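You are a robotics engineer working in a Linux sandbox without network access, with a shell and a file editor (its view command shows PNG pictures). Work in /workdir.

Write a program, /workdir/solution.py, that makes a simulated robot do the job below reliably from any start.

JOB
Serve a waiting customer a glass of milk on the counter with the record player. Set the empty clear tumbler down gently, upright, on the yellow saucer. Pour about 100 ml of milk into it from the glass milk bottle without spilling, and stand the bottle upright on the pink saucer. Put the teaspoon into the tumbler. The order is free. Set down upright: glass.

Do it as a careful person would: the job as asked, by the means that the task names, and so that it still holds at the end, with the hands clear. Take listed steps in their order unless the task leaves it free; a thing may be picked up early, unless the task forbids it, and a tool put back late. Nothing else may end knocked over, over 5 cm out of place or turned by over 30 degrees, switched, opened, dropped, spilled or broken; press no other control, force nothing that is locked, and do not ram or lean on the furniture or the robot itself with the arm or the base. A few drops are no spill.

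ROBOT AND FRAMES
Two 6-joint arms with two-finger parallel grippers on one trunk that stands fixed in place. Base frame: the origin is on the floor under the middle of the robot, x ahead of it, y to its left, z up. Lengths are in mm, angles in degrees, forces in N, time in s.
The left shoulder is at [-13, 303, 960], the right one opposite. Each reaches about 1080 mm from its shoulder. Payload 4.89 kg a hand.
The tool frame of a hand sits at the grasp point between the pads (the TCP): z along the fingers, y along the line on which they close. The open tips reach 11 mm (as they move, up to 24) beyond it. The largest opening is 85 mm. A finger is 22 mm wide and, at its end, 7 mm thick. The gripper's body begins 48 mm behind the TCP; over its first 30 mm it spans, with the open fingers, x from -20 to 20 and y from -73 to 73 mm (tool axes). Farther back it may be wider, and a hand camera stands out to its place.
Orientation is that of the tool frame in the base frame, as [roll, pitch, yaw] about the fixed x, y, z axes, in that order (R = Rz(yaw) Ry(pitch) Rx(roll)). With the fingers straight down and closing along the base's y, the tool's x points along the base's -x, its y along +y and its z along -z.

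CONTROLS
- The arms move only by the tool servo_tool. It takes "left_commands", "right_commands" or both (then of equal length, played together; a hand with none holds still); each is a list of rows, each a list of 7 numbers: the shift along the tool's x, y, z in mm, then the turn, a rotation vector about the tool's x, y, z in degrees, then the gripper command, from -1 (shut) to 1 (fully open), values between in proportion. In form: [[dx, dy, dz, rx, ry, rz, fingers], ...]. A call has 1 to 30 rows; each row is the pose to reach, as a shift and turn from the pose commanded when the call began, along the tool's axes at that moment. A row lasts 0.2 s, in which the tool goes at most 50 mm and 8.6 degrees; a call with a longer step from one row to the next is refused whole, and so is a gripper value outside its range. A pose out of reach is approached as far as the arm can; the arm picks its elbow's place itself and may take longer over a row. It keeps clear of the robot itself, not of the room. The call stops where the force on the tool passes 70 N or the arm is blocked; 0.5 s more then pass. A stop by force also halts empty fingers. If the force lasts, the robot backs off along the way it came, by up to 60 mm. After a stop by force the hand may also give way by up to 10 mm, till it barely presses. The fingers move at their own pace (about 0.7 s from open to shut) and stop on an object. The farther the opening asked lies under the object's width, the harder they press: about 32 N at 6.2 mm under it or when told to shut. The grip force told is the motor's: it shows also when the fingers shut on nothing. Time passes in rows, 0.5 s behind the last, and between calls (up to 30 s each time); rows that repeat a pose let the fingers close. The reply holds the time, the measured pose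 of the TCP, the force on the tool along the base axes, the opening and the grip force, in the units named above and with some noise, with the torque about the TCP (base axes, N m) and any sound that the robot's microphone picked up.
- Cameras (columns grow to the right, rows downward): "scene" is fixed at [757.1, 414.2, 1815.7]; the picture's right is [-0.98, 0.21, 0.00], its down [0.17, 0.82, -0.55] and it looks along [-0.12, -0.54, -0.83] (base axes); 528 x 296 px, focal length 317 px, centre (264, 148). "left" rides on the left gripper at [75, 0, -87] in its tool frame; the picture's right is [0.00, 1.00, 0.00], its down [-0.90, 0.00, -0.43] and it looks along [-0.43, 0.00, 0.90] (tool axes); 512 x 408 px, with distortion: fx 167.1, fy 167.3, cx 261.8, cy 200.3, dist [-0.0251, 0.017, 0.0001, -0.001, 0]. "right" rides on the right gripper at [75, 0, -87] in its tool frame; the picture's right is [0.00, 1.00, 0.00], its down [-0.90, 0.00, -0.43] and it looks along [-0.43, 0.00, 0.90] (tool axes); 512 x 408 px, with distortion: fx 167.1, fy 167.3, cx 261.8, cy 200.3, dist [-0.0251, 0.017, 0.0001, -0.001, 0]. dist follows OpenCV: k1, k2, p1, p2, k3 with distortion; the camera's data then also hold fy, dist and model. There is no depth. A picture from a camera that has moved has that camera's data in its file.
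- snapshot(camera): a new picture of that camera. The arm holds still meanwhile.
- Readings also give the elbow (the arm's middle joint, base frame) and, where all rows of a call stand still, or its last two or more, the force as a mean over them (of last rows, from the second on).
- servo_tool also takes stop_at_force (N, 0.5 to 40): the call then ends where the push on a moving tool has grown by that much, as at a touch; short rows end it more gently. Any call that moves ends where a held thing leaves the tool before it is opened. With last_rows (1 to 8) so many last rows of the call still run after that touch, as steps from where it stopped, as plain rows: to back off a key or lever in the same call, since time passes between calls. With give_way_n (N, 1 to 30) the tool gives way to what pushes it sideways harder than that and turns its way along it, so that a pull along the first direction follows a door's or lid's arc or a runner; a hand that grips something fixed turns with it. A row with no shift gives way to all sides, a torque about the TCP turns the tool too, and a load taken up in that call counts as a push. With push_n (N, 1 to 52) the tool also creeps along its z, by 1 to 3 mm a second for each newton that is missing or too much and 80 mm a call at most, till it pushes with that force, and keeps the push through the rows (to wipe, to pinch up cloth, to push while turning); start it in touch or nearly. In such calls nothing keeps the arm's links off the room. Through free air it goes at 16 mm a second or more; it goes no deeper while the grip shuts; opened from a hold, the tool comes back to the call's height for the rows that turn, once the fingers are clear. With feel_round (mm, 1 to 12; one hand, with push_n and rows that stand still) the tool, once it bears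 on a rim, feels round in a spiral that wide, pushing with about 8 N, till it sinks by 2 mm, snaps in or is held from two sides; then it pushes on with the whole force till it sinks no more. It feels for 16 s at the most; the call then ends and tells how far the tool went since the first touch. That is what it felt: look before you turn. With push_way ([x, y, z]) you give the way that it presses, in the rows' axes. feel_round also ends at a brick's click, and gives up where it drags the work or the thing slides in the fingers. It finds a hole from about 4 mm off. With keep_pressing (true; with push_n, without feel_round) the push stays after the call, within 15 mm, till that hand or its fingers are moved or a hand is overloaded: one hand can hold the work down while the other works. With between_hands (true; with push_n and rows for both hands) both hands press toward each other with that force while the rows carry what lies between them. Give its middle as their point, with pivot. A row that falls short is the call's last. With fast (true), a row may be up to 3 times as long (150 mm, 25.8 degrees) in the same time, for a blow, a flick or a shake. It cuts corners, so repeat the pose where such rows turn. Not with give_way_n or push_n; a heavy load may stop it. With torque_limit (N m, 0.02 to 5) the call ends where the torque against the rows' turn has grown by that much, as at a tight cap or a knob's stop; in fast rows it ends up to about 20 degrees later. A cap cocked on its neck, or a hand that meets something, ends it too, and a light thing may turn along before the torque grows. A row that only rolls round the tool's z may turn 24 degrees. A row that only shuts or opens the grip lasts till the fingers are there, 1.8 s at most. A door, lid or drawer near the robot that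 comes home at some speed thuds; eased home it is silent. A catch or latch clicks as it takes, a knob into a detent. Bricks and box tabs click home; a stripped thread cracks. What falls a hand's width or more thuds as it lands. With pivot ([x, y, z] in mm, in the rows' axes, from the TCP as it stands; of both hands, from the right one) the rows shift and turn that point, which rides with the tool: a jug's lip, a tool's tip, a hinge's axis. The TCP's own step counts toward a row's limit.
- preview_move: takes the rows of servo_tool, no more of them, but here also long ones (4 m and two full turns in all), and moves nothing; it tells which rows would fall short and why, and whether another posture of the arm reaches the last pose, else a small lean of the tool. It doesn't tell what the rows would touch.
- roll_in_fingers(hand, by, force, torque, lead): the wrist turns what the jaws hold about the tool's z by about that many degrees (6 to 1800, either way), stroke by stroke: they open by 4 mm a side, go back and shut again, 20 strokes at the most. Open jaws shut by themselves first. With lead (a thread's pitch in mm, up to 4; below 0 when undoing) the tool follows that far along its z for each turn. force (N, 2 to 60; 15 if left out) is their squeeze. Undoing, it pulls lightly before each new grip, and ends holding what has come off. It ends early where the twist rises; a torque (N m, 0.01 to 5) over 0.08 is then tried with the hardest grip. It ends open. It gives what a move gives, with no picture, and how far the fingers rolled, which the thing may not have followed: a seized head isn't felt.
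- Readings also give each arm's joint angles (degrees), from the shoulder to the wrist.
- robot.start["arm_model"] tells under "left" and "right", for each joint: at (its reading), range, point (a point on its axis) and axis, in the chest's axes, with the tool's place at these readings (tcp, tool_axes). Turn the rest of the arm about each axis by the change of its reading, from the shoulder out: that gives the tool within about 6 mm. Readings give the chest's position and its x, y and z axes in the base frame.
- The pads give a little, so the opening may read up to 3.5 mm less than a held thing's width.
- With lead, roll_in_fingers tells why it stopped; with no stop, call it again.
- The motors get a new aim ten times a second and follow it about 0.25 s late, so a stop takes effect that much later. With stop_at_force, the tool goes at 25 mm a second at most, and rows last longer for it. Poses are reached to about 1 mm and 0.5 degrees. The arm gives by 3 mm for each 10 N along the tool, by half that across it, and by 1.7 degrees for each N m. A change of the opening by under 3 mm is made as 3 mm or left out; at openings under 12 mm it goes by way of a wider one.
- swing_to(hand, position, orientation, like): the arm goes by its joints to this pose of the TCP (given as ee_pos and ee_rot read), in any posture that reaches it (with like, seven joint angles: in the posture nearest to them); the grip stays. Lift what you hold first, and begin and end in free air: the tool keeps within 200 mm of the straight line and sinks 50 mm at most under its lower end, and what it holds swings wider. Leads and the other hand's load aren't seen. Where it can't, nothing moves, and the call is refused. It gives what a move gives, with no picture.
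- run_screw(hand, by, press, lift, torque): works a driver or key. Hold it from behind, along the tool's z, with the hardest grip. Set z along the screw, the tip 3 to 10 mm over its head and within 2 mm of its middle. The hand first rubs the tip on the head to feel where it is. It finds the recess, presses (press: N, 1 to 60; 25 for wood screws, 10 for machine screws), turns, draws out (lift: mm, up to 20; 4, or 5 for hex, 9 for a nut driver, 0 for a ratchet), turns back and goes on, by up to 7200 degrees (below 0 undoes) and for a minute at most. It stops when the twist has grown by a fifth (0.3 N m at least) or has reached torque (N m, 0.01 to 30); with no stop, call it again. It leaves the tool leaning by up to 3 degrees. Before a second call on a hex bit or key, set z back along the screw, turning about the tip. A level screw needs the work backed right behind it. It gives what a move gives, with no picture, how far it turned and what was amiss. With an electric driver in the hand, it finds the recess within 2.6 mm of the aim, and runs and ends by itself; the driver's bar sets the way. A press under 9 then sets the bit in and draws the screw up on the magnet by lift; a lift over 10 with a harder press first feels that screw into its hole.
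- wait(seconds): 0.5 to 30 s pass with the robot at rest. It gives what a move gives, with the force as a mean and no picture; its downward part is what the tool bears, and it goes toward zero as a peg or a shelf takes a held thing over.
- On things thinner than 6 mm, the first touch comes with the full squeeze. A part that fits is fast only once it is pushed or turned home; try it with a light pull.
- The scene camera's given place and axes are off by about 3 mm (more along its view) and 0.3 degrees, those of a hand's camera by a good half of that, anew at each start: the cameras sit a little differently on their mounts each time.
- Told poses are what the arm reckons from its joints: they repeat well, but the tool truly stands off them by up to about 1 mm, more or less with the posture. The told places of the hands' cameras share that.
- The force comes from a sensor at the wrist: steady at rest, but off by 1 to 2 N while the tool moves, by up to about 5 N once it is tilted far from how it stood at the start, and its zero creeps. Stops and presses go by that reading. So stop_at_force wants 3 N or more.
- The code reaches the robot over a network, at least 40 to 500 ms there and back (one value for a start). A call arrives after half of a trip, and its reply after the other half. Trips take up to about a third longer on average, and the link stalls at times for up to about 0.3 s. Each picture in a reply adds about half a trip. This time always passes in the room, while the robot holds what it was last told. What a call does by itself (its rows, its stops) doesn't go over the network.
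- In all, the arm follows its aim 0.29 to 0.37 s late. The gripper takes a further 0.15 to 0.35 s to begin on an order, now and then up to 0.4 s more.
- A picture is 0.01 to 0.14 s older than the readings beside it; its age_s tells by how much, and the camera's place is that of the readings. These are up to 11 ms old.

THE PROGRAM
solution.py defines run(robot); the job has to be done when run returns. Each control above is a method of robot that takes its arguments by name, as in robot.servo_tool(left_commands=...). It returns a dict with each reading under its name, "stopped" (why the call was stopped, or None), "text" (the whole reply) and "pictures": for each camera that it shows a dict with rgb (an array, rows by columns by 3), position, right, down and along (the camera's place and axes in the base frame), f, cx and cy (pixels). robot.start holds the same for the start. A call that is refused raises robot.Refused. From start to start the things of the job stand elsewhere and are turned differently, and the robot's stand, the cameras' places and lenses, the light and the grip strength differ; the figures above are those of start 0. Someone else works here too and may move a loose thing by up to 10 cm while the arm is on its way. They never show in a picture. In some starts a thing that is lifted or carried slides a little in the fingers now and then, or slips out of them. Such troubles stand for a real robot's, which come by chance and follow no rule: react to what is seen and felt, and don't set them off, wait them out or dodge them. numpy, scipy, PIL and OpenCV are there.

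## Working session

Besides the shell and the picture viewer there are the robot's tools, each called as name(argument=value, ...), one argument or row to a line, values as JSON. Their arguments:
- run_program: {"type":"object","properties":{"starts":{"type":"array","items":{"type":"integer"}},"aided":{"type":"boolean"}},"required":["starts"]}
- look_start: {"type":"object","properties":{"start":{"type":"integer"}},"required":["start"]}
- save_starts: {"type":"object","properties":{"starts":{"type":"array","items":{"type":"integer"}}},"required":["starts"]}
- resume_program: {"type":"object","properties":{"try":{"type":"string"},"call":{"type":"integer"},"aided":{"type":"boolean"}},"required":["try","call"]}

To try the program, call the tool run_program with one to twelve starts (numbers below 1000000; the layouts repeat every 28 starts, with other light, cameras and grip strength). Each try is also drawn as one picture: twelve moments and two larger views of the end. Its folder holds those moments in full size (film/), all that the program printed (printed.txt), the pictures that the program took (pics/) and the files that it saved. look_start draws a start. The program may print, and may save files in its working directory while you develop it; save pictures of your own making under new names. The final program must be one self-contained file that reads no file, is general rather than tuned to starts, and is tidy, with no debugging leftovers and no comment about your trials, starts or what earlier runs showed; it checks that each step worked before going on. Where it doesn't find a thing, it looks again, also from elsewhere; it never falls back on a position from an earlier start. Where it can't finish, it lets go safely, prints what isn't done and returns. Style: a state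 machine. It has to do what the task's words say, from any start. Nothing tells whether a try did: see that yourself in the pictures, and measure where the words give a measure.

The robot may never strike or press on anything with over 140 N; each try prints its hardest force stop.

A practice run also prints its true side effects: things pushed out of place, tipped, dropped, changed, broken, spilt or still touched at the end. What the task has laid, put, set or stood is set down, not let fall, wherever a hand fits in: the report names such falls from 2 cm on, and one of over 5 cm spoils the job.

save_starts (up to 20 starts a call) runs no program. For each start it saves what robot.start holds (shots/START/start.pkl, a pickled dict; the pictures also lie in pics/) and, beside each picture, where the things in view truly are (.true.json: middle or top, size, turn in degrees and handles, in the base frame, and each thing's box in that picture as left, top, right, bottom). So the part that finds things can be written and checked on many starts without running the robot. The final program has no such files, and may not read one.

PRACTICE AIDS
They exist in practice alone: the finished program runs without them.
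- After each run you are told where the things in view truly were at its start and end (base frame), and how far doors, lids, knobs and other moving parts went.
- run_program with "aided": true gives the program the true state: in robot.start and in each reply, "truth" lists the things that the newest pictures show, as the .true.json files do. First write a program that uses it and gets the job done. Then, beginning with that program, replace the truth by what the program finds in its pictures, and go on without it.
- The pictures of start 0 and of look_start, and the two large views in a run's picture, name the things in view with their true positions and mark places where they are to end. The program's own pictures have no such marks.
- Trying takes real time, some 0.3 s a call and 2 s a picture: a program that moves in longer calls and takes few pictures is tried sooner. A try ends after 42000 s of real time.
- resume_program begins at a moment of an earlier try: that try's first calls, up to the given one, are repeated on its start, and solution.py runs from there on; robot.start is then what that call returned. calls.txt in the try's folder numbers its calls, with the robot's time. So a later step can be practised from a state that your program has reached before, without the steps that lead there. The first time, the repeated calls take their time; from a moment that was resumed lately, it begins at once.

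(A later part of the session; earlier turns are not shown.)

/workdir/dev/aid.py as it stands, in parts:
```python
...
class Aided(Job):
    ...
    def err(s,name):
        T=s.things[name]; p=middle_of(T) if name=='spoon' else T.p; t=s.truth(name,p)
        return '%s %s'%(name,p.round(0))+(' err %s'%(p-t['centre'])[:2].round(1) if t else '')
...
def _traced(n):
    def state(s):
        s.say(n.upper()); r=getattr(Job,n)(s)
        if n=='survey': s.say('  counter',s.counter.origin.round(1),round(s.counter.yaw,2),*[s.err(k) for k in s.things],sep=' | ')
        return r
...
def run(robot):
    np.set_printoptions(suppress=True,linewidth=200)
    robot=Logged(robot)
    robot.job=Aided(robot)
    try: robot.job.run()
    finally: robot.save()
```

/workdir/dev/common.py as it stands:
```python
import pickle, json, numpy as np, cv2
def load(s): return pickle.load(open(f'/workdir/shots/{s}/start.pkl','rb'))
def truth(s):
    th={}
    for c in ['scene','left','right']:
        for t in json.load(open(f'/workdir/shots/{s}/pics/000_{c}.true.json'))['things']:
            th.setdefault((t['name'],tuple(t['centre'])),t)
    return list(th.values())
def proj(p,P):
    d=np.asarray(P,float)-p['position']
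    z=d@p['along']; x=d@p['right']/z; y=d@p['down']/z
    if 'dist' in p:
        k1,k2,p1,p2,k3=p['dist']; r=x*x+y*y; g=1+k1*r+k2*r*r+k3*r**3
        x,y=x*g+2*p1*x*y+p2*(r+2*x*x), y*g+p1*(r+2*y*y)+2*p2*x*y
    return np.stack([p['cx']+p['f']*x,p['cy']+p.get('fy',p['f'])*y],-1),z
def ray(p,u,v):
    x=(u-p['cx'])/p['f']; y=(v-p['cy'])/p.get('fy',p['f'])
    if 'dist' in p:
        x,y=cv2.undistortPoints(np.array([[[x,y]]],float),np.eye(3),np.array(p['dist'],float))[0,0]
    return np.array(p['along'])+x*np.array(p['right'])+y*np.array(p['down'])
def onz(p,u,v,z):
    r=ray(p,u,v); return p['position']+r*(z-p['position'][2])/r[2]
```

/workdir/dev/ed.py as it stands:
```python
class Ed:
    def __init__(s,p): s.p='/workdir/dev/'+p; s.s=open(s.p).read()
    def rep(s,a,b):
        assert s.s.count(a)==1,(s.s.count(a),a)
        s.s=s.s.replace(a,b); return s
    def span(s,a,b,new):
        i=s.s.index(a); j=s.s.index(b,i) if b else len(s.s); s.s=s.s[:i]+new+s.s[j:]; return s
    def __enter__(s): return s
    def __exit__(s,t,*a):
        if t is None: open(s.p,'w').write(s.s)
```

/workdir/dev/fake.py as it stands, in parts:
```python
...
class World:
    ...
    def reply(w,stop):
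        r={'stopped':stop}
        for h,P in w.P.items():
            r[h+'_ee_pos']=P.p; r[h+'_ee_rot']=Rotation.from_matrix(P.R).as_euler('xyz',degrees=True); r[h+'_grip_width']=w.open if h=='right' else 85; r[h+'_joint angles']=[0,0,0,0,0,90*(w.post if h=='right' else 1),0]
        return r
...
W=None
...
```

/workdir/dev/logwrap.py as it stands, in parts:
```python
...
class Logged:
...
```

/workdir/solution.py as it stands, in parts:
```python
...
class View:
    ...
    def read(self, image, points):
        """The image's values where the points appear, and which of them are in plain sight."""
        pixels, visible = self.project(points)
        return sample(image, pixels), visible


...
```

```bash
cd /workdir/dev; export OMP_NUM_THREADS=1 OPENBLAS_NUM_THREADS=1; python - <<'E'
from ed import Ed
with Ed('aid.py') as e:
    e.rep("*[s.err(k) for k in s.things],sep=' | ')","' | '.join(s.err(k) for k in s.things))")
with Ed('fake.py') as e:
    e.rep("r={'stopped':stop}","r={'stopped':stop,'clock':w.t,'text':''}")
E
cat > t_wrap.py <<'E'
import fake
g=vars(fake); exec(open('logwrap.py').read(),g); exec(open('aid.py').read(),g)
fake.W=fake.World(8,1); fake.W.start['truth']=[{'name':n,'centre':[700,0,900],'tilt':0} for n in('glass','milk bottle','teaspoon','saucer')]
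fake.Logged.save=lambda s:None
fake.Aided.truth=lambda s,n,p:fake.W.start['truth'][0]
fake.run(fake.W)
E
python t_wrap.py | cut -c1-200; cat src/*.py logwrap.py aid.py > ../solution.py
```

```text
[0 0 0s] FIND_ROOM
[1 1 0s] SURVEY
[11 6 11s]   counter [560.  70.   0.] 0 yellow saucer [ 785. -115.  900.] err [  84.8 -115.3] | pink saucer [650. 142. 900.] err [-49.9 141.8] | bottle [1043.    6.  900.] err [342.5   5.7] | glass [ 
[11 6 11s] TAKE_GLASS
[14 8 14s]   again off 3.3 glass [ 768. -257.  900.] err [  67.5 -256.5]
[19 12 22s]   load glass slide [ 0.1 -1.4 -0. ] w 68.44530386740331 err [ -97.3 -256.5  -13.5]
[19 12 22s] PLACE_GLASS
[21 13 25s]   load glass slide [-0.2 -2.8  0.1] w 68.44530386740331 err [-102.  -131.2  -34.9]
[21 13 25s]   again off 0.7 yellow saucer [ 785. -115.  900.] err [  84.6 -114.6]
[27 18 36s]   again off 2.3 yellow saucer [ 786. -116.  900.] err [  86.  -116.5]
[27 18 36s]   again off 3.3 glass [ 788. -115.  905.] err [  87.9 -114.8]
[27 18 36s] TAKE_BOTTLE
[30 20 39s]   again off 4.6 bottle [1038.    7.  900.] err [338.    6.6]
[32 21 40s]   again off 3.1 bottle [1041.    5.  900.] err [340.7   5.1]
[37 25 47s]   load bottle slide [2.  0.4 1.2] w 53.4 err [-196.2 -247.9  152.5]
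[37 25 47s] PLACE_BOTTLE
[39 26 52s]   load bottle slide [ 0.2 -0.5 -1. ] w 53.4 err [-142.5  145.7  -20.4]
[39 26 52s]   again off 1.7 pink saucer [652. 142. 900.] err [-48.3 142.5]
[45 31 63s]   again off 0.7 pink saucer [652. 142. 900.] err [-48.2 141.8]
[45 31 63s]   again off 1.5 bottle [651. 141. 907.] err [-48.6 141.1]
[45 31 63s] TAKE_BOTTLE
[50 35 74s]   again off 3.1 bottle [649. 142. 907.] err [-51.4 142.4]
[55 39 81s]   load bottle slide [-0.6  0.4 -0.3] w 79.0 err [ 126.  -145.6    6. ]
[55 39 81s] POUR
[57 40 86s]   load bottle slide [-1.6  0.2 -1.2] w 79.0 err [114.4 288.5 -90.3]
[57 40 86s]   again off 1.1 glass [ 787. -114.  905.] err [  87.3 -113.8]
[57 40 86s]   gauge milk 0.0 full 318.4795053862876 kept 520.0 bottle 318.4795053862876 glass None
[57 40 86s]   tip Pour(yaw=np.float64(12.751260420937435), side=1) 318.4795053862876 220.4795053862876
[59 41 91s]   load bottle slide [0.1 0.4 0.1] w 79.0 err [-145.2  199.4   83.4]
[68 49 120s]   load bottle slide [-0.6 -0.8  0.3] w 79.0 err [113.3 288.5 -91.1]
[68 49 120s]   gauge milk 98.0 full 318.4795053862876 kept 220.5 bottle 220.4679361254505 glass 98.01156926083709
[68 49 120s] PLACE_BOTTLE
[70 50 124s]   load bottle slide [ 0.5  0.1 -0.3] w 79.0 err [ 140.1 -144.8   14.1]
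[70 50 124s]   again off 0.8 pink saucer [653. 142. 900.] err [-47.4 141.6]
[76 55 135s]   again off 2.1 pink saucer [651. 141. 900.] err [-49.3 140.7]
[76 55 135s]   again off 0.9 bottle [653. 141. 907.] err [-47.3 140.6]
[76 55 135s] TAKE_SPOON
[83 61 149s]   again off 0.0 spoon [ 637. -246.  906.] err [ -63. -246.]
[89 66 157s]   load spoon slide [-0.4 -0.7 -0.9] w 9.0 err [-133.5 -221.1  -34. ]
[90 67 161s] PLACE_SPOON
[92 68 164s]   load spoon slide [ 1.1 -0.1  1.2] w 9.0 err [-117.6 -205.3  -43.8]
[92 68 164s]   again off 1.4 glass [ 787. -115.  905.] err [  86.5 -115. ]
[96 72 176s] CHECK_SPOON
[97 72 176s] FINISH
Served, with 98 ml of milk.
```

run_program(
  starts=[5,8,9,18,22,6,7,10],
  aided=true,
)

```text
start 5: the program ran to its end; ended at 270 s after 117 calls; force stops 0; side effects: teaspoon is still touched; picture: runs/010_start5/film.png
truly, at the start (base frame, mm): glass middle [927.0, -257.0, 945.0], turned -113.0 degrees; saucer middle [723.0, -167.0, 907.0], turned 58.0 degrees; milk bottle middle [1066.0, -266.0, 987.0], turned 32.0 degrees; saucer middle [656.0, 120.0, 907.0], turned 25.0 degrees; teaspoon middle [614.0, -323.0, 907.0], turned -21.0 degrees
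truly, at the end (base frame, mm): glass middle [722.0, -168.0, 950.0], turned -103.0 degrees; saucer middle [723.0, -167.0, 907.0], turned 59.0 degrees; milk bottle middle [648.0, 114.0, 996.0], turned 72.0 degrees; saucer middle [650.0, 119.0, 907.0], turned 35.0 degrees; teaspoon middle [607.0, -322.0, 937.0], turned -11.0 degrees; record player power switch middle [723.0, -365.0, 975.0], turned to -0.0 degrees (shut 0.0, open 50.0); record platter middle [880.0, -510.0, 970.0], turned to -0.0 degrees (shut 0.0, open 360.0); record player middle [875.0, -550.0, 942.0], turned -90.0 degrees; wrapping fifth column first drawer middle [779.0, -550.0, 706.0], slid to 0.0 (shut 0.0, open 408.0)
truly, parts that move: record player power switch turns from 0 (shut) to 50 (open) degrees: -0 at the start, -0 to -0 on the way, -0 at the end; record platter turns from 0 (shut) to 360 (open) degrees: -0 at the start, -0 to -0 on the way, -0 at the end; record speed dial turns from 0 (shut) to 90 (open) degrees: 0 at the start, 0 to 0 on the way, 0 at the end; wine tap turns from 0 (shut) to 55 (open) degrees: 0 at the start, 0 to 0 on the way, 0 at the end; ribbon print button slides from 0 (shut) to 3 (open) mm: -0 at the start, -0 to -0 on the way, -0 at the end; wrapping fifth column first drawer slides from 0 (shut) to 408 (open) mm: 0 at the start, 0 to 0 on the way, 0 at the end; tone arm turns from 0 (shut) to 41 (open) degrees: 0 at the start, 0 to 0 on the way, 0 at the end; ribbon printer power switch turns from 0 (shut) to 50 (open) degrees: -0 at the start, -0 to -0 on the way, -0 at the end
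ilk in bottle 0.37  
    score milk in glass 0.51  
[110 88 211s]   gauge milk 106.1 full 278.3254741539708 kept 180.3 bottle 181.13245143353652 glass 114.11706683963098
[110 88 211s] PLACE_BOTTLE
    score held bottle 0.78  
[115 92 215s]   load bottle slide [8.5 0.4 5.5] w 77.7 err [0.2 0.1 4.7]
    score pink saucer 0.9 0.62 
[115 92 215s]   again off 0.7 pink saucer [657. 116. 900.] err [ 1.2 -3.8]
  INHAND 116 218.5 bottle [-9.2 -0.8  0.9] 3.7 77.7 ['travel', 'carry_over', 'put_on', 'place_bottle']
    score held bottle 0.88  
[120 96 218s]   load bottle slide [8.6 1.  6.1] w 77.7 err [0.6 0.8 5.7]
    score pink saucer 0.94 0.62 
[120 96 218s]   again off 2.6 pink saucer [660. 115. 900.] err [ 3.6 -4.7]
  INHAND 124 232.0 bottle [-9.5 -3.8  2.8] 4.7 85.1 ['set_opening', 'put_down', 'put_on', 'place_bottle', 'state']
  MOVED 125 234.4 bottle [654. 116. 995.] [648. 114. 996.] 6 [594.9, 74.3, 1024.7] ['put_down', 'put_on', 'place_bottle', 'state']
  MOVED 125 234.4 saucer1 [656. 120. 907.] [650. 119. 907.] 0 [594.9, 74.3, 1024.7] ['put_down', 'put_on', 'place_bottle', 'state']
    score pink saucer 1.39 0.62 
[129 104 234s]   again off 9.6 pink saucer [650. 117. 900.] err [ 0.2 -1.8]
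    score bottle 1.35 0.62 
[129 104 234s]   again off 7.6 bottle [652. 114. 907.] err [4.  0.2]
[129 104 234s] TAKE_SPOON
    score spoon 1.2  
[137 111 258s]   again off 1.4 spoon [ 619. -324.  906.] err [ 4.6 -1.4]
  MOVED 141 267.7 spoon [ 614. -323.  907.] [ 615. -320.  908.] 22 [577.4, -308.4, 926.3] ['set_opening', 'take', 'take_spoon', 'state']
  INHAND 142 269.7 spoon [39.6 -2.6 13.6] 0 3.0 ['take', 'take_spoon', 'state']
    score held spoon 0.29  REJECTED
[144 117 270s]   load spoon slide [45.  0.  0.] w 3.0 err [49.8  2.6  6.1]
take_spoon: the spoon has slid in the fingers
[144 117 270s] RECOVER
recover: there is no free way
[144 117 270s] RECOVER
recover: there is no free way
[144 117 270s] RECOVER
recover: there is no free way
[144 117 270s] RECOVER
recover: there is no free way
[144 117 270s] RECOVER
recover: there is no free way
[144 117 270s] RECOVER
recover: there is no free way
[144 117 270s] RECOVER
recover: there is no free way
[144 117 270s] RECOVER
recover: there is no free way
[144 117 270s] RECOVER
recover: there is no free way
[144 117 270s] RECOVER
recover: there is no free way
[144 117 270s] GIVE_UP
[144 117 270s] RECOVER
give_up: there is no free way
Not done: the teaspoon isn't in the tumbler; the hand has found no safe place for what it holds

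start 8: the program ran to its end; ended at 240 s after 159 calls; force stops 0; side effects: glass tipped; picture: runs/010_start8/film.png
truly, at the start (base frame, mm): glass middle [766.0, -255.0, 945.0], turned 47.0 degrees; saucer middle [786.0, -116.0, 907.0], turned -165.0 degrees; milk bottle middle [1040.0, 6.0, 987.0], turned -150.0 degrees; saucer middle [652.0, 142.0, 907.0], turned -167.0 degrees; teaspoon middle [637.0, -246.0, 907.0], turned 133.0 degrees; record player power switch middle [723.0, -365.0, 975.0], turned to -0.0 degrees (shut 0.0, open 50.0)
truly, at the end (base frame, mm): glass middle [656.0, -140.0, 933.0], turned 19.0 degrees; saucer middle [789.0, -112.0, 907.0], turned -165.0 degrees; milk bottle middle [1040.0, 6.0, 987.0], turned -150.0 degrees; saucer middle [652.0, 142.0, 907.0], turned -167.0 degrees; teaspoon middle [637.0, -248.0, 907.0], turned 142.0 degrees; wine tap middle [885.0, 70.0, 1242.0], turned to 0.0 degrees (shut 0.0, open 55.0)
truly, parts that move: record player power switch turns from 0 (shut) to 50 (open) degrees: -0 at the start, -0 to -0 on the way, -0 at the end; record platter turns from 0 (shut) to 360 (open) degrees: -0 at the start, -0 to -0 on the way, -0 at the end; record speed dial turns from 0 (shut) to 90 (open) degrees: 0 at the start, 0 to 0 on the way, 0 at the end; wine tap turns from 0 (shut) to 55 (open) degrees: 0 at the start, 0 to 0 on the way, 0 at the end; ribbon print button slides from 0 (shut) to 3 (open) mm: -0 at the start, -0 to -0 on the way, -0 at the end; wrapping fifth column first drawer slides from 0 (shut) to 408 (open) mm: 0 at the start, 0 to 0 on the way, 0 at the end; tone arm turns from 0 (shut) to 41 (open) degrees: 0 at the start, 0 to 0 on the way,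 0 at the end
 (right hand): the held thing left the tool; the commanded pose is now the measured one
[32 24 42s] RECOVER
  MOVED 33 43.2 glass [ 686. -136.  934.] [ 642. -147.  933.] 87 [767.4, -141.5, 1015.2] ['set_opening', 'withdraw', 'recover', 'state']
  MOVED 34 45.3 glass [ 642. -147.  933.] [ 656. -140.  933.] 87 [730.4, -149.5, 1061.7] ['withdraw', 'recover', 'state']
[35 27 47s] SURVEY
    score yellow saucer 2.55  
    score pink saucer 1.79  
    score bottle 0.73  REJECTED
survey: the bottle isn't seen
[51 38 58s] RECOVER
[52 39 64s] SURVEY
    score yellow saucer 2.55  
    score pink saucer 1.8  
    score bottle 1.05  
    score glass 0.68  REJECTED
survey: the glass isn't seen
[68 50 74s] RECOVER
[69 51 81s] SURVEY
    score yellow saucer 2.36  
    score pink saucer 1.79  
    score bottle 0.96  
    score glass 0.61  REJECTED
survey: the glass isn't seen
[85 62 92s] RECOVER
[86 63 100s] SURVEY
    score yellow saucer 2.55  
    score pink saucer 1.79  
    score bottle 0.75  REJECTED
survey: the bottle isn't seen
[102 74 110s] RECOVER
[103 75 116s] SURVEY
    score yellow saucer 2.54  
    score pink saucer 1.79  
    score bottle 1.04  
    score glass 0.68  REJECTED
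survey: the glass isn't seen
[119 86 127s] RECOVER
[120 87 134s] SURVEY
    score yellow saucer 2.37  
    score pink saucer 1.79  
    score bottle 0.91  
    score glass 0.6  REJECTED
survey: the glass isn't seen
[136 98 145s] RECOVER
[137 99 152s] SURVEY
    score yellow saucer 2.54  
    score pink saucer 1.8  
    score bottle 0.76  REJECTED
survey: the bottle isn't seen
[153 110 163s] RECOVER
[154 111 169s] SURVEY
    score yellow saucer 2.56  
    score pink saucer 1.8  
    score bottle 1.05  
    score glass 0.62  REJECTED
survey: the glass isn't seen
[170 122 180s] RECOVER
[171 123 187s] SURVEY
    score yellow saucer 2.37  
    score pink saucer 1.79  
    score bottle 0.9  
    score glass 0.64  REJECTED
survey: the glass isn't seen
[187 134 198s] RECOVER
[188 135 206s] SURVEY
    score yellow saucer 2.55  
    score pink saucer 1.79  
    score bottle 0.72  REJECTED
survey: the bottle isn't seen
[204 146 216s] RECOVER
[205 147 222s] SURVEY
    score yellow saucer 2.55  
    score pink saucer 1.8  
    score bottle 1.03  
    score glass 0.64  REJECTED
survey: the glass isn't seen
[221 158 232s] GIVE_UP
[221 158 232s] RECOVER
Not done: the tumbler isn't on the yellow saucer; only 0 ml of milk are poured; the bottle isn't on the pink saucer; the teaspoon isn't in the tumbler

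start 9: the program ran to its end; ended at 189 s after 91 calls; force stops 0; side effects: none; picture: runs/010_start9/film.png
truly, at the start (base frame, mm): glass middle [803.0, -158.0, 945.0], turned 130.0 degrees; saucer middle [664.0, -168.0, 907.0], turned 76.0 degrees; milk bottle middle [983.0, -171.0, 987.0], turned 39.0 degrees; saucer middle [678.0, 101.0, 907.0], turned 49.0 degrees; teaspoon middle [629.0, -345.0, 907.0], turned -91.0 degrees; record player power switch middle [723.0, -365.0, 975.0], turned to -0.0 degrees (shut 0.0, open 50.0)
truly, at the end (base frame, mm): glass middle [665.0, -167.0, 950.0], turned 132.0 degrees; saucer middle [664.0, -168.0, 907.0], turned 76.0 degrees; milk bottle middle [679.0, 101.0, 994.0], turned 55.0 degrees; saucer middle [678.0, 101.0, 907.0], turned 49.0 degrees; teaspoon middle [678.0, -164.0, 972.0], turned -168.0 degrees; record player power switch middle [723.0, -365.0, 975.0], turned to -0.0 degrees (shut 0.0, open 50.0); wine tap middle [885.0, 70.0, 1242.0], turned to 0.0 degrees (shut 0.0, open 55.0)
truly, parts that move: record player power switch turns from 0 (shut) to 50 (open) degrees: -0 at the start, -0 to -0 on the way, -0 at the end; record platter turns from 0 (shut) to 360 (open) degrees: -0 at the start, -0 to -0 on the way, -0 at the end; record speed dial turns from 0 (shut) to 90 (open) degrees: 0 at the start, 0 to 0 on the way, 0 at the end; wine tap turns from 0 (shut) to 55 (open) degrees: 0 at the start, 0 to 0 on the way, 0 at the end; ribbon print button slides from 0 (shut) to 3 (open) mm: -0 at the start, -0 to -0 on the way, -0 at the end; ribbon printer power switch turns from 0 (shut) to 50 (open) degrees: -0 at the start, -0 to -0 on the way, -0 at the end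; tag pad button slides from 0 (shut) to 3 (open) mm: -0 at the start, -0 to -0 on the way, -0 at the end; wrapping fifth column first drawer slides from 0 (shut) to 408 (open) mm: 0 at the start, 0 to 0 on the way, 0 at the end
0.2 -0.8  1.7]
[53 42 71s] POUR
  INHAND 54 78.3 bottle [-0.1  0.8  2.6] 2.7 77.6 ['travel', 'face_glass', 'pour', 'state']
    score held bottle 1.24  
[56 44 78s]   load bottle slide [ 1.2 -0.2  0.9] w 77.6 err [-1.1 -0.8  0.1]
    score glass 1.18 0.62 
[56 44 78s]   again off 4.6 glass [ 663. -165.  905.] err [-2.2  2. ]
    score milk in bottle 0.29  
    score milk in bottle 0.29  
[56 44 78s]   gauge milk 0.0 full 271.6986771503048 kept 520.0 bottle 271.6986771503048 glass None
[56 44 78s]   tip Pour(yaw=np.float64(12.630379209597706), side=-1) 271.6986771503048 173.69867715030477
  INHAND 57 84.9 bottle [-0.2 -0.7  2.7] 0.1 77.6 ['turn_to', 'tip', 'tip', 'pour']
    score held bottle 1.35  
[59 46 85s]   load bottle slide [ 1.  -0.9  0.2] w 77.6 err [-0.9  0.7 -0.6]
    score held bottle 1.32  
[69 55 116s]   load bottle slide [ 1.3 -0.6  0.8] w 77.6 err [-1.1  0.2  0.3]
    score milk in bottle 0.27  
    score milk in glass 0.52  
    score milk in bottle 0.27  
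    score milk in glass 0.52  
[69 55 116s]   gauge milk 99.9 full 271.6986771503048 kept 173.7 bottle 175.61012059714824 glass 101.8846524715345
[69 55 116s] PLACE_BOTTLE
    score held bottle 0.99  
[74 59 120s]   load bottle slide [ 0.  -1.1 -0.3] w 77.6 err [-0.  -0.9  0. ]
    score pink saucer 0.82 0.62 
[74 59 120s]   again off 3.0 pink saucer [680. 104. 900.] err [2.4 2.6]
  INHAND 78 130.6 bottle [-2.2  1.3 -0.3] 1.7 85.2 ['set_opening', 'put_down', 'put_on', 'place_bottle', 'state']
    score pink saucer 1.3 0.62 
[83 67 133s]   again off 3.9 pink saucer [678. 101. 900.] err [-0.1 -0.3]
    score bottle 1.22 0.62 
[83 67 133s]   again off 3.0 bottle [683. 102. 907.] err [3.8 0.7]
[83 67 133s] TAKE_SPOON
    score spoon 1.28  
[91 74 151s]   again off 2.8 spoon [ 629. -345.  906.] err [-0.3  0. ]
  INHAND 96 161.0 spoon [44.2 -0.5 17.4] 0 8.8 ['take', 'take_spoon', 'state']
    score held spoon 0.55  
[98 80 161s]   load spoon slide [-3.5 -0.4  1.9] w 8.8 err [-2.7  0.5 -1.2]
[99 81 166s] PLACE_SPOON
    score held spoon 0.7  
[102 83 170s]   load spoon slide [-3.4 -0.1  0.6] w 8.8 err [-1.   0.6 -0.5]
    score glass 1.17 0.62 
[102 83 170s]   again off 2.5 glass [ 665. -166.  905.] err [-0.   0.7]
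  INHAND 104 180.2 spoon [41.4 -1.  12. ] 0 8.8 ['feel_toward', 'place_spoon', 'state']
  INHAND 105 181.7 spoon [43.  -0.3 19.3] 0 29.6 ['set_opening', 'place_spoon', 'state']
[106 87 184s] CHECK_SPOON
    score spoon in glass 0.42  
[108 88 184s] FINISH
Served, with 100 ml of milk.

start 18: the program ran to its end; ended at 250 s after 115 calls; force stops 0; side effects: none; picture: runs/010_start18/film.png
truly, at the start (base frame, mm): glass middle [1039.0, -231.0, 945.0], turned -174.0 degrees; saucer middle [754.0, -91.0, 907.0], turned 94.0 degrees; milk bottle middle [930.0, -103.0, 987.0], turned -27.0 degrees; saucer middle [647.0, 128.0, 907.0], turned 148.0 degrees; teaspoon middle [835.0, -231.0, 907.0], turned -40.0 degrees; record player power switch middle [723.0, -365.0, 975.0], turned to -0.0 degrees (shut 0.0, open 50.0)
truly, at the end (base frame, mm): glass middle [754.0, -91.0, 950.0], turned -160.0 degrees; saucer middle [754.0, -91.0, 907.0], turned 94.0 degrees; milk bottle middle [647.0, 127.0, 994.0], turned -39.0 degrees; saucer middle [647.0, 128.0, 907.0], turned 148.0 degrees; teaspoon middle [767.0, -84.0, 974.0], turned -178.0 degrees; wine tap middle [885.0, 70.0, 1242.0], turned to 0.0 degrees (shut 0.0, open 55.0)
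truly, parts that move: record player power switch turns from 0 (shut) to 50 (open) degrees: -0 at the start, -0 to -0 on the way, -0 at the end; record platter turns from 0 (shut) to 360 (open) degrees: -0 at the start, -0 to -0 on the way, -0 at the end; record speed dial turns from 0 (shut) to 90 (open) degrees: 0 at the start, 0 to 0 on the way, 0 at the end; wine tap turns from 0 (shut) to 55 (open) degrees: 0 at the start, 0 to 0 on the way, 0 at the end; ribbon print button slides from 0 (shut) to 3 (open) mm: -0 at the start, -0 to -0 on the way, -0 at the end; wrapping fifth column first drawer slides from 0 (shut) to 408 (open) mm: 0 at the start, 0 to 0 on the way, 0 at the end; ribbon printer power switch turns from 0 (shut) to 50 (open) degrees: -0 at the start, -0 to -0 on the way, -0 at the end; tag pad button slides from 0 (shut) to 3 (open) mm: -0 at the start, -0 to -0 on the way, -0 at the end
p.float64(15.325095144259826), side=1) 278.3254741539708 180.3254741539708
    score held bottle 1.34  
[59 46 90s]   load bottle slide [1.  0.  1.6] w 78.8 err [-0.2 -0.5  2.2]
    score held bottle 1.0  
[69 55 122s]   load bottle slide [ 0.5 -2.5  0.8] w 78.8 err [-0.2  0.4 -1. ]
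    score milk in bottle 0.4  
    score milk in glass 0.53  
    score milk in bottle 0.4  
    score milk in glass 0.53  
[69 55 122s]   gauge milk 96.9 full 278.3254741539708 kept 180.3 bottle 184.4458499353695 glass 95.8322639886396
[69 55 122s] PLACE_BOTTLE
    score held bottle 0.95  
[74 59 127s]   load bottle slide [0.8 0.6 2.3] w 78.8 err [-0.2 -0.   2.4]
    score pink saucer 0.94 0.62 
[74 59 127s]   again off 1.8 pink saucer [649. 128. 900.] err [ 2.2 -0.4]
    score pink saucer 1.41 0.62 
[83 67 141s]   again off 2.9 pink saucer [646. 127. 900.] err [-0.6 -1. ]
    score bottle 1.08 0.62 
[83 67 141s]   again off 9.3 bottle [654. 136. 909.] err [6.8 8.7]
[83 67 141s] TAKE_SPOON
    score spoon 1.08  
[91 74 161s]   again off 3.8 spoon [ 837. -234.  906.] err [ 2.  -2.8]
  MOVED 93 164.9 spoon [ 835. -231.  907.] [ 765. -221.  907.] 13 [803.8, -204.7, 947.5] ['take', 'take_spoon', 'state']
take_spoon: the spoon isn't in the hand
[95 78 170s] RECOVER
[99 82 180s] SURVEY
    score yellow saucer 1.64  
    score pink saucer 1.33  
    score bottle 1.08  
    score glass 3.15  
    score spoon 0.94  
[115 93 191s]   counter [560.6  69.8   0. ] -0.12 yellow saucer [754. -94. 900.] err [-0.5 -3.3] | pink saucer [649. 124. 900.] err [ 1.7 -3.6] | glass [755. -92. 905.] err [ 1.  -1.4] | bottle [651. 130. 907.] err [4.4 2.8] | spoon [ 768. -225.  906.] err [ 3.  -3.6]
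[115 93 191s] TAKE_SPOON
    score spoon 1.12  
[121 98 210s]   again off 3.6 spoon [ 767. -224.  906.] err [ 2.  -2.6]
  INHAND 126 221.2 spoon [40.6 -0.5 17.2] 0 8.8 ['take', 'take_spoon', 'state']
    score held spoon 0.64  
[128 104 221s]   load spoon slide [-4.9 -0.1 -0.9] w 8.8 err [-2.2  0.5  1.4]
[129 105 228s] PLACE_SPOON
    score held spoon 0.42  
[132 107 231s]   load spoon slide [-3.5  0.4 -1. ] w 8.8 err [-0.3 -0.7  1.7]
    score glass 1.28 0.62 
[132 107 231s]   again off 1.1 glass [754. -92. 905.] err [-0.  -1.1]
  INHAND 134 241.7 spoon [39.4  2.5 17.9] 0 2.9 ['feel_toward', 'place_spoon', 'state']
  INHAND 135 243.1 spoon [41.5  2.1 24.1] 0 29.9 ['set_opening', 'place_spoon', 'state']
[136 111 245s] CHECK_SPOON
    score spoon in glass 0.3  
[138 112 245s] FINISH
Served, with 97 ml of milk.

start 22: the program ran to its end; ended at 301 s after 146 calls; force stops 0; side effects: none; picture: runs/010_start22/film.png
truly, at the start (base frame, mm): glass middle [930.0, -270.0, 945.0], turned 180.0 degrees; saucer middle [775.0, -282.0, 907.0], turned 167.0 degrees; milk bottle middle [721.0, -109.0, 987.0], turned -86.0 degrees; saucer middle [655.0, 74.0, 907.0], turned -26.0 degrees; teaspoon middle [614.0, -405.0, 907.0], turned -66.0 degrees
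truly, at the end (base frame, mm): glass middle [772.0, -283.0, 950.0], turned -179.0 degrees; saucer middle [775.0, -282.0, 907.0], turned 167.0 degrees; milk bottle middle [654.0, 74.0, 994.0], turned -73.0 degrees; saucer middle [655.0, 74.0, 907.0], turned -26.0 degrees; teaspoon middle [785.0, -284.0, 972.0], turned 178.0 degrees; record player power switch middle [723.0, -415.0, 975.0], turned to -0.0 degrees (shut 0.0, open 50.0); wine tap middle [885.0, 20.0, 1242.0], turned to 0.0 degrees (shut 0.0, open 55.0); record platter middle [880.0, -560.0, 970.0], turned to -0.0 degrees (shut 0.0, open 360.0)
truly, parts that move: record player power switch turns from 0 (shut) to 50 (open) degrees: -0 at the start, -0 to -0 on the way, -0 at the end; record platter turns from 0 (shut) to 360 (open) degrees: -0 at the start, -0 to -0 on the way, -0 at the end; record speed dial turns from 0 (shut) to 90 (open) degrees: 0 at the start, 0 to 0 on the way, 0 at the end; wine tap turns from 0 (shut) to 55 (open) degrees: 0 at the start, 0 to 0 on the way, 0 at the end; ribbon print button slides from 0 (shut) to 3 (open) mm: -0 at the start, -0 to -0 on the way, -0 at the end; wrapping fifth column first drawer slides from 0 (shut) to 408 (open) mm: 0 at the start, 0 to 0 on the way, 0 at the end; ribbon printer power switch turns from 0 (shut) to 50 (open) degrees: -0 at the start, -0 to -0 on the way, -0 at the end; tag pad button slides from 0 (shut) to 3 (open) mm: -0 at the start, -0 to -0 on the way, -0 at the end
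05.  906.] err [0.8 0.2]
  MOVED 96 161.1 spoon [ 614. -405.  907.] [ 650. -326.  907.] 18 [594.4, -365.1, 948.0] ['take', 'take_spoon', 'state']
take_spoon: the spoon isn't in the hand
[98 80 167s] RECOVER
[102 84 177s] SURVEY
    score yellow saucer 1.67  
    score pink saucer 1.33  
    score bottle 1.24  
    score glass 3.14  
    score spoon 0.95  
[118 95 188s]   counter [560.9  20.4   0. ] -0.14 yellow saucer [ 774. -283.  900.] err [-1.1 -0.6] | pink saucer [655.  72. 900.] err [ 0.2 -1.6] | glass [ 772. -284.  905.] err [-0.1 -0.7] | bottle [659.  73. 907.] err [ 4.6 -1.2] | spoon [ 652. -330.  906.] err [ 2.  -3.9]
[118 95 188s] TAKE_SPOON
    score spoon 1.17  
[124 100 206s]   again off 4.5 spoon [ 651. -327.  906.] err [ 1.  -0.9]
    score spoon 1.17  
[127 102 208s]   again off 1.4 spoon [ 652. -328.  906.] err [ 2.  -1.9]
  STOP 132 stopped in row 5 (right hand): the held thing left the tool; the commanded pose is now the measured one ['take', 'take_spoon', 'state']
  INHAND 132 218.6 spoon [ 32.5 -32.7  44.8] 0 0.0 ['take', 'take_spoon', 'state']
take_spoon: a move was stopped: stopped in row 5 (right hand): the held thing left the tool; the commanded pose is now the measured one
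[132 107 219s] RECOVER
[136 111 229s] SURVEY
    score yellow saucer 1.6  
    score pink saucer 1.4  
    score bottle 1.4  
    score glass 2.9  
    score spoon 0.8  
[152 122 239s]   counter [560.9  20.4   0. ] -0.14 yellow saucer [ 775. -281.  900.] err [0.1 0.8] | pink saucer [655.  73. 900.] err [ 0.5 -0.9] | glass [ 772. -284.  905.] err [ 0.4 -1.1] | bottle [659.  73. 907.] err [ 4.6 -0.8] | spoon [ 674. -310.  906.] err [ 5.1 -3.9]
[152 122 239s] TAKE_SPOON
    score spoon 0.97  
[158 127 259s]   again off 5.1 spoon [ 673. -311.  906.] err [ 4.1 -4.9]
    score spoon 1.01  
[161 129 261s]   again off 1.4 spoon [ 674. -310.  906.] err [ 5.1 -3.9]
  INHAND 166 271.6 spoon [37.9  0.6 17.2] 0 8.8 ['take', 'take_spoon', 'state']
    score held spoon 0.69  
[168 135 272s]   load spoon slide [-7.7 -0.1  0.9] w 8.8 err [-0.9 -0.6  0.2]
[169 136 278s] PLACE_SPOON
    score held spoon 0.54  
[172 138 282s]   load spoon slide [-8.2 -0.1  0. ] w 8.8 err [-2.8 -1.2  0.7]
    score glass 1.31 0.62 
[172 138 282s]   again off 2.2 glass [ 770. -284.  905.] err [-1.8 -1.5]
  INHAND 175 293.2 spoon [43.8 -0.5 23.3] 0 29.5 ['set_opening', 'place_spoon', 'state']
[176 142 295s] CHECK_SPOON
    score spoon in glass 0.47  
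[178 143 295s] FINISH
Served, with 122 ml of milk.

start 6: the program ran to its end; ended at 218 s after 91 calls; force stops 0; side effects: none; picture: runs/010_start6/film.png
truly, at the start (base frame, mm): glass middle [809.0, -121.0, 945.0], turned 38.0 degrees; saucer middle [680.0, 0.0, 907.0], turned 0.0 degrees; milk bottle middle [1048.0, -139.0, 987.0], turned 141.0 degrees; saucer middle [647.0, 157.0, 907.0], turned 73.0 degrees; teaspoon middle [701.0, -142.0, 907.0], turned -119.0 degrees
truly, at the end (base frame, mm): glass middle [681.0, 2.0, 950.0], turned 50.0 degrees; saucer middle [680.0, 0.0, 907.0], turned 0.0 degrees; milk bottle middle [647.0, 156.0, 994.0], turned 164.0 degrees; saucer middle [647.0, 157.0, 907.0], turned 73.0 degrees; teaspoon middle [694.0, 7.0, 972.0], turned -147.0 degrees; wine tap middle [885.0, 120.0, 1242.0], turned to 0.0 degrees (shut 0.0, open 55.0)
truly, parts that move: record player power switch turns from 0 (shut) to 50 (open) degrees: -0 at the start, -0 to -0 on the way, -0 at the end; record platter turns from 0 (shut) to 360 (open) degrees: -0 at the start, -0 to -0 on the way, -0 at the end; record speed dial turns from 0 (shut) to 90 (open) degrees: 0 at the start, 0 to 0 on the way, 0 at the end; wine tap turns from 0 (shut) to 55 (open) degrees: 0 at the start, 0 to 0 on the way, 0 at the end; ribbon print button slides from 0 (shut) to 3 (open) mm: -0 at the start, -0 to -0 on the way, -0 at the end; ribbon printer power switch turns from 0 (shut) to 50 (open) degrees: -0 at the start, -0 to -0 on the way, -0 at the end; tag pad button slides from 0 (shut) to 3 (open) mm: -0 at the start, -0 to -0 on the way, -0 at the end
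905.] err [ 1.2 -0.8]
[41 32 61s] TAKE_BOTTLE
    score bottle 1.21 0.62 
[47 37 76s]   again off 2.0 bottle [1051. -140.  900.] err [ 2.8 -1. ]
  INHAND 51 86.6 bottle [-0.  -0.8  0.6] -0.3 77.8 ['take', 'take_bottle', 'state']
    score held bottle 1.42  
[53 42 87s]   load bottle slide [-1.3  0.9  1.2] w 77.8 err [1.8 0.8 3.1]
[53 42 87s] POUR
    score held bottle 1.18  
[56 44 92s]   load bottle slide [-1.7 -1.   0.8] w 77.8 err [ 1.4 -0.   1.1]
    score glass 1.1 0.62 
[56 44 92s]   again off 1.7 glass [681.   2. 905.] err [0.  0.5]
    score milk in bottle 0.35  
    score milk in bottle 0.35  
[56 44 92s]   gauge milk 0.0 full 236.3557597974196 kept 520.0 bottle 236.3557597974196 glass None
[56 44 92s]   tip Pour(yaw=np.float64(24.097325850759375), side=1) 236.3557597974196 138.3557597974196
    score held bottle 1.16  
[59 46 100s]   load bottle slide [-0.7  1.2  2.7] w 77.8 err [0.9 0.6 4. ]
  INHAND 66 132.1 bottle [0.1 0.2 1. ] 2.9 77.8 ['turn_to', 'tip', 'tip', 'pour']
  INHAND 67 134.3 bottle [ 0.2 -0.7  0.3] -0.5 77.8 ['travel', 'pour', 'state']
    score held bottle 1.24  
[69 55 134s]   load bottle slide [-1.3 -0.8  0.7] w 77.8 err [1.1 0.3 0.9]
    score milk in bottle 0.44  
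    score milk in glass 0.52  
    score milk in bottle 0.44  
    score milk in glass 0.52  
[69 55 134s]   gauge milk 121.8 full 236.3557597974196 kept 138.4 bottle 113.76001522959916 glass 121.84907811245404
[69 55 134s] PLACE_BOTTLE
    score held bottle 0.97  
[74 59 140s]   load bottle slide [-2.1  1.1  1.1] w 77.8 err [2.2 0.5 3.9]
    score pink saucer 0.93 0.62 
[74 59 140s]   again off 1.2 pink saucer [650. 156. 900.] err [ 2.6 -0.6]
    score pink saucer 1.63 0.62 
[83 67 156s]   again off 2.5 pink saucer [647. 156. 900.] err [ 0.2 -1.5]
    score bottle 1.26 0.62 
[83 67 156s]   again off 0.7 bottle [650. 156. 907.] err [ 2.8 -0.3]
[83 67 156s] TAKE_SPOON
    score spoon 1.4  
[91 74 177s]   again off 2.4 spoon [ 701. -144.  906.] err [ 0.2 -1.6]
  INHAND 96 188.9 spoon [43.2  0.8 18. ] 0 8.6 ['take', 'take_spoon', 'state']
    score held spoon 0.55  
[98 80 189s]   load spoon slide [-3.4 -0.2  3. ] w 8.6 err [-1.2 -0.8 -1.7]
[99 81 194s] PLACE_SPOON
    score held spoon 0.55  
[102 83 197s]   load spoon slide [-3.8 -0.1  1.2] w 8.3 err [-2.2 -0.3  1.1]
    score glass 1.13 0.62 
[102 83 197s]   again off 1.2 glass [682.   1. 905.] err [ 0.6 -0.6]
[106 87 212s] CHECK_SPOON
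    score spoon in glass 0.54  
[108 88 212s] FINISH
Served, with 122 ml of milk.

start 7: the program ran to its end; ended at 201 s after 94 calls; force stops 0; side effects: none; picture: runs/010_start7/film.png
truly, at the start (base frame, mm): glass middle [867.0, -261.0, 945.0], turned 142.0 degrees; saucer middle [802.0, -86.0, 907.0], turned -144.0 degrees; milk bottle middle [974.0, -139.0, 987.0], turned 107.0 degrees; saucer middle [654.0, 170.0, 907.0], turned -10.0 degrees; teaspoon middle [635.0, -114.0, 907.0], turned 124.0 degrees
truly, at the end (base frame, mm): glass middle [803.0, -86.0, 950.0], turned 89.0 degrees; saucer middle [802.0, -86.0, 907.0], turned -144.0 degrees; milk bottle middle [655.0, 170.0, 994.0], turned 112.0 degrees; saucer middle [654.0, 170.0, 907.0], turned -10.0 degrees; teaspoon middle [816.0, -82.0, 972.0], turned -170.0 degrees; wine tap middle [885.0, 70.0, 1242.0], turned to 0.0 degrees (shut 0.0, open 55.0)
truly, parts that move: record player power switch turns from 0 (shut) to 50 (open) degrees: -0 at the start, -0 to -0 on the way, -0 at the end; record platter turns from 0 (shut) to 360 (open) degrees: -0 at the start, -0 to -0 on the way, -0 at the end; record speed dial turns from 0 (shut) to 90 (open) degrees: 0 at the start, 0 to 0 on the way, 0 at the end; wine tap turns from 0 (shut) to 55 (open) degrees: 0 at the start, 0 to 0 on the way, 0 at the end; ribbon print button slides from 0 (shut) to 3 (open) mm: -0 at the start, -0 to -0 on the way, -0 at the end; wrapping fifth column first drawer slides from 0 (shut) to 408 (open) mm: 0 at the start, 0 to 0 on the way, 0 at the end; tone arm turns from 0 (shut) to 41 (open) degrees: 0 at the start, 0 to 0 on the way, 0 at the end; ribbon printer power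 switch turns from 0 (shut) to 50 (open) degrees: -0 at the start, -0 to -0 on the way, -0 at the end
le slide [-1.5 -4.  -0.4] w 78.0 err [ 1.6  0.1 -0.8]
[57 45 82s] POUR
    score held bottle 1.45  
[60 47 86s]   load bottle slide [-1.4 -2.5 -0.4] w 78.0 err [1.2 0.6 0.8]
    score glass 0.94 0.62 
[60 47 86s]   again off 4.0 glass [805. -81. 905.] err [2.1 5.1]
    score milk in bottle 0.27  
    score milk in bottle 0.27  
[60 47 86s]   gauge milk 0.0 full 242.9825568010856 kept 520.0 bottle 242.9825568010856 glass None
[60 47 86s]   tip Pour(yaw=np.float64(14.220902014980204), side=1) 242.9825568010856 144.9825568010856
    score held bottle 1.52  
[63 49 93s]   load bottle slide [-1.4  2.4  3.5] w 78.0 err [2.4 1.5 5.4]
  INHAND 70 123.2 bottle [-1.2 -0.   0.9] 2.8 77.5 ['turn_to', 'tip', 'tip', 'pour']
  INHAND 71 125.2 bottle [-1.1  0.   1. ] -2.3 77.5 ['travel', 'pour', 'state']
    score held bottle 1.67  
[73 58 125s]   load bottle slide [-0.3 -2.2  0.6] w 77.5 err [ 1.  -0.   0.2]
    score milk in bottle 0.32  
    score milk in glass 0.49  
    score milk in bottle 0.32  
    score milk in glass 0.49  
[73 58 125s]   gauge milk 101.5 full 242.9825568010856 kept 145.0 bottle 142.47613557881834 glass 104.92677981205631
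[73 58 125s] PLACE_BOTTLE
  INHAND 74 130.2 bottle [-4.2  0.9  1.2] 0.9 77.5 ['travel', 'carry_over', 'put_on', 'place_bottle']
    score held bottle 1.11  
[78 62 130s]   load bottle slide [ 2.8 -2.6  1.4] w 77.5 err [ 1.8 -0.  -0.4]
    score pink saucer 0.86 0.62 
[78 62 130s]   again off 0.3 pink saucer [656. 171. 900.] err [2.2 1.4]
    score pink saucer 1.53 0.62 
[87 70 144s]   again off 2.1 pink saucer [654. 171. 900.] err [0.2 0.6]
    score bottle 1.1 0.62 
[87 70 144s]   again off 1.8 bottle [655. 170. 907.] err [-0.1  0.1]
[87 70 144s] TAKE_SPOON
    score spoon 1.31  
[95 77 163s]   again off 3.2 spoon [ 638. -117.  906.] err [ 2.9 -2.8]
  INHAND 100 173.6 spoon [48.5 -0.9 18. ] 0 9.2 ['take', 'take_spoon', 'state']
    score held spoon 0.51  
[102 83 174s]   load spoon slide [ 4.6  0.2 -0.9] w 9.2 err [-0.2  0.9  2. ]
[103 84 178s] PLACE_SPOON
    score held spoon 0.64  
[106 86 182s]   load spoon slide [1.3 0.  2.2] w 9.2 err [-3.6  0.7 -0.4]
    score glass 1.35 0.62 
[106 86 182s]   again off 4.3 glass [809. -82. 905.] err [6.2 3.7]
  INHAND 108 191.7 spoon [49.5 -0.2 13. ] 0 8.9 ['feel_toward', 'place_spoon', 'state']
  INHAND 109 193.3 spoon [58.3 -1.6 12.6] 0 29.7 ['set_opening', 'place_spoon', 'state']
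[110 90 195s] CHECK_SPOON
    score spoon in glass 0.5  
[112 91 195s] FINISH
Served, with 101 ml of milk.

start 10: the program ran to its end; ended at 208 s after 94 calls; force stops 0; side effects: none; picture: runs/010_start10/film.png
truly, at the start (base frame, mm): glass middle [855.0, -140.0, 945.0], turned -96.0 degrees; saucer middle [676.0, -72.0, 907.0], turned -70.0 degrees; milk bottle middle [975.0, -179.0, 987.0], turned -122.0 degrees; saucer middle [662.0, 130.0, 907.0], turned -120.0 degrees; teaspoon middle [623.0, -278.0, 907.0], turned -66.0 degrees
truly, at the end (base frame, mm): glass middle [676.0, -71.0, 950.0], turned -82.0 degrees; saucer middle [676.0, -72.0, 907.0], turned -70.0 degrees; milk bottle middle [662.0, 130.0, 994.0], turned -97.0 degrees; saucer middle [662.0, 130.0, 907.0], turned -120.0 degrees; teaspoon middle [689.0, -67.0, 972.0], turned -163.0 degrees; wine tap middle [885.0, 70.0, 1242.0], turned to 0.0 degrees (shut 0.0, open 55.0)
truly, parts that move: record player power switch turns from 0 (shut) to 50 (open) degrees: -0 at the start, -0 to -0 on the way, -0 at the end; record platter turns from 0 (shut) to 360 (open) degrees: -0 at the start, -0 to -0 on the way, -0 at the end; record speed dial turns from 0 (shut) to 90 (open) degrees: 0 at the start, 0 to 0 on the way, 0 at the end; wine tap turns from 0 (shut) to 55 (open) degrees: 0 at the start, 0 to 0 on the way, 0 at the end; ribbon print button slides from 0 (shut) to 3 (open) mm: -0 at the start, -0 to -0 on the way, -0 at the end; wrapping fifth column first drawer slides from 0 (shut) to 408 (open) mm: 0 at the start, 0 to 0 on the way, 0 at the end; ribbon printer power switch turns from 0 (shut) to 50 (open) degrees: -0 at the start, -0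 to -0 on the way, -0 at the end; tag pad button slides from 0 (shut) to 3 (open) mm: -0 at the start, -0 to -0 on the way, -0 at the end
]
  INHAND 55 81.3 bottle [-0.7 -0.7  1.4] -0.2 77.7 ['take', 'take_bottle', 'state']
    score held bottle 1.21  
[57 45 81s]   load bottle slide [-1.8  0.1  1.6] w 77.7 err [2.2 0.7 1.7]
[57 45 81s] POUR
    score held bottle 1.15  
[60 47 86s]   load bottle slide [-1.4  1.   2. ] w 77.7 err [1.9 0.2 2.4]
    score glass 0.99 0.62 
[60 47 86s]   again off 3.4 glass [675. -71. 905.] err [-0.7  0.1]
    score milk in bottle 0.35  
    score milk in bottle 0.35  
[60 47 86s]   gauge milk 0.0 full 217.57983495369936 kept 520.0 bottle 217.57983495369936 glass None
[60 47 86s]   tip Pour(yaw=np.float64(19.298903195144526), side=1) 217.57983495369936 119.57983495369936
    score held bottle 1.29  
[63 49 93s]   load bottle slide [-0.8 -2.5 -0.1] w 77.7 err [ 0.1 -0.6 -1.2]
    score held bottle 1.21  
[73 58 127s]   load bottle slide [-0.6 -1.6 -0.2] w 77.7 err [ 0.7  0.1 -0. ]
    score milk in bottle 0.39  
    score milk in glass 0.53  
    score milk in bottle 0.39  
    score milk in glass 0.53  
[73 58 127s]   gauge milk 139.9 full 217.57983495369936 kept 119.6 bottle 114.86448139687681 glass 139.88734712897462
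[73 58 127s] PLACE_BOTTLE
    score held bottle 0.88  
[78 62 133s]   load bottle slide [-1.3 -1.2  0.2] w 77.7 err [1.2 0.3 0.7]
    score pink saucer 0.88 0.62 
[78 62 133s]   again off 4.4 pink saucer [659. 131. 900.] err [-3.4  0.6]
  INHAND 82 145.0 bottle [-2.1  2.2  4.5] 1.7 85.0 ['set_opening', 'put_down', 'put_on', 'place_bottle', 'state']
    score pink saucer 1.66 0.62 
[87 70 147s]   again off 2.6 pink saucer [661. 129. 900.] err [-1.4 -1. ]
    score bottle 1.19 0.62 
[87 70 147s]   again off 5.5 bottle [664. 129. 907.] err [ 1.7 -1.5]
[87 70 147s] TAKE_SPOON
    score spoon 1.22  
[95 77 168s]   again off 1.4 spoon [ 622. -279.  906.] err [-0.8 -0.8]
  INHAND 100 178.9 spoon [43.8 -0.2 16.9] 0 8.8 ['take', 'take_spoon', 'state']
    score held spoon 0.64  
[102 83 179s]   load spoon slide [-1.3 -0.1  1.9] w 8.8 err [-0.5  0.2 -0.3]
[103 84 185s] PLACE_SPOON
    score held spoon 0.58  
[106 86 189s]   load spoon slide [-2.9 -0.1  2.9] w 8.8 err [-1.8 -0.8 -0. ]
    score glass 1.22 0.62 
[106 86 189s]   again off 1.3 glass [675. -72. 905.] err [-1.  -1.2]
  INHAND 108 199.1 spoon [43.5  0.7 10.8] 0 8.8 ['feel_toward', 'place_spoon', 'state']
  INHAND 109 200.5 spoon [47.9  0.3 16.8] 0 30.4 ['set_opening', 'place_spoon', 'state']
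[110 90 203s] CHECK_SPOON
    score spoon in glass 0.44  
[112 91 203s] FINISH
Served, with 140 ml of milk.
```

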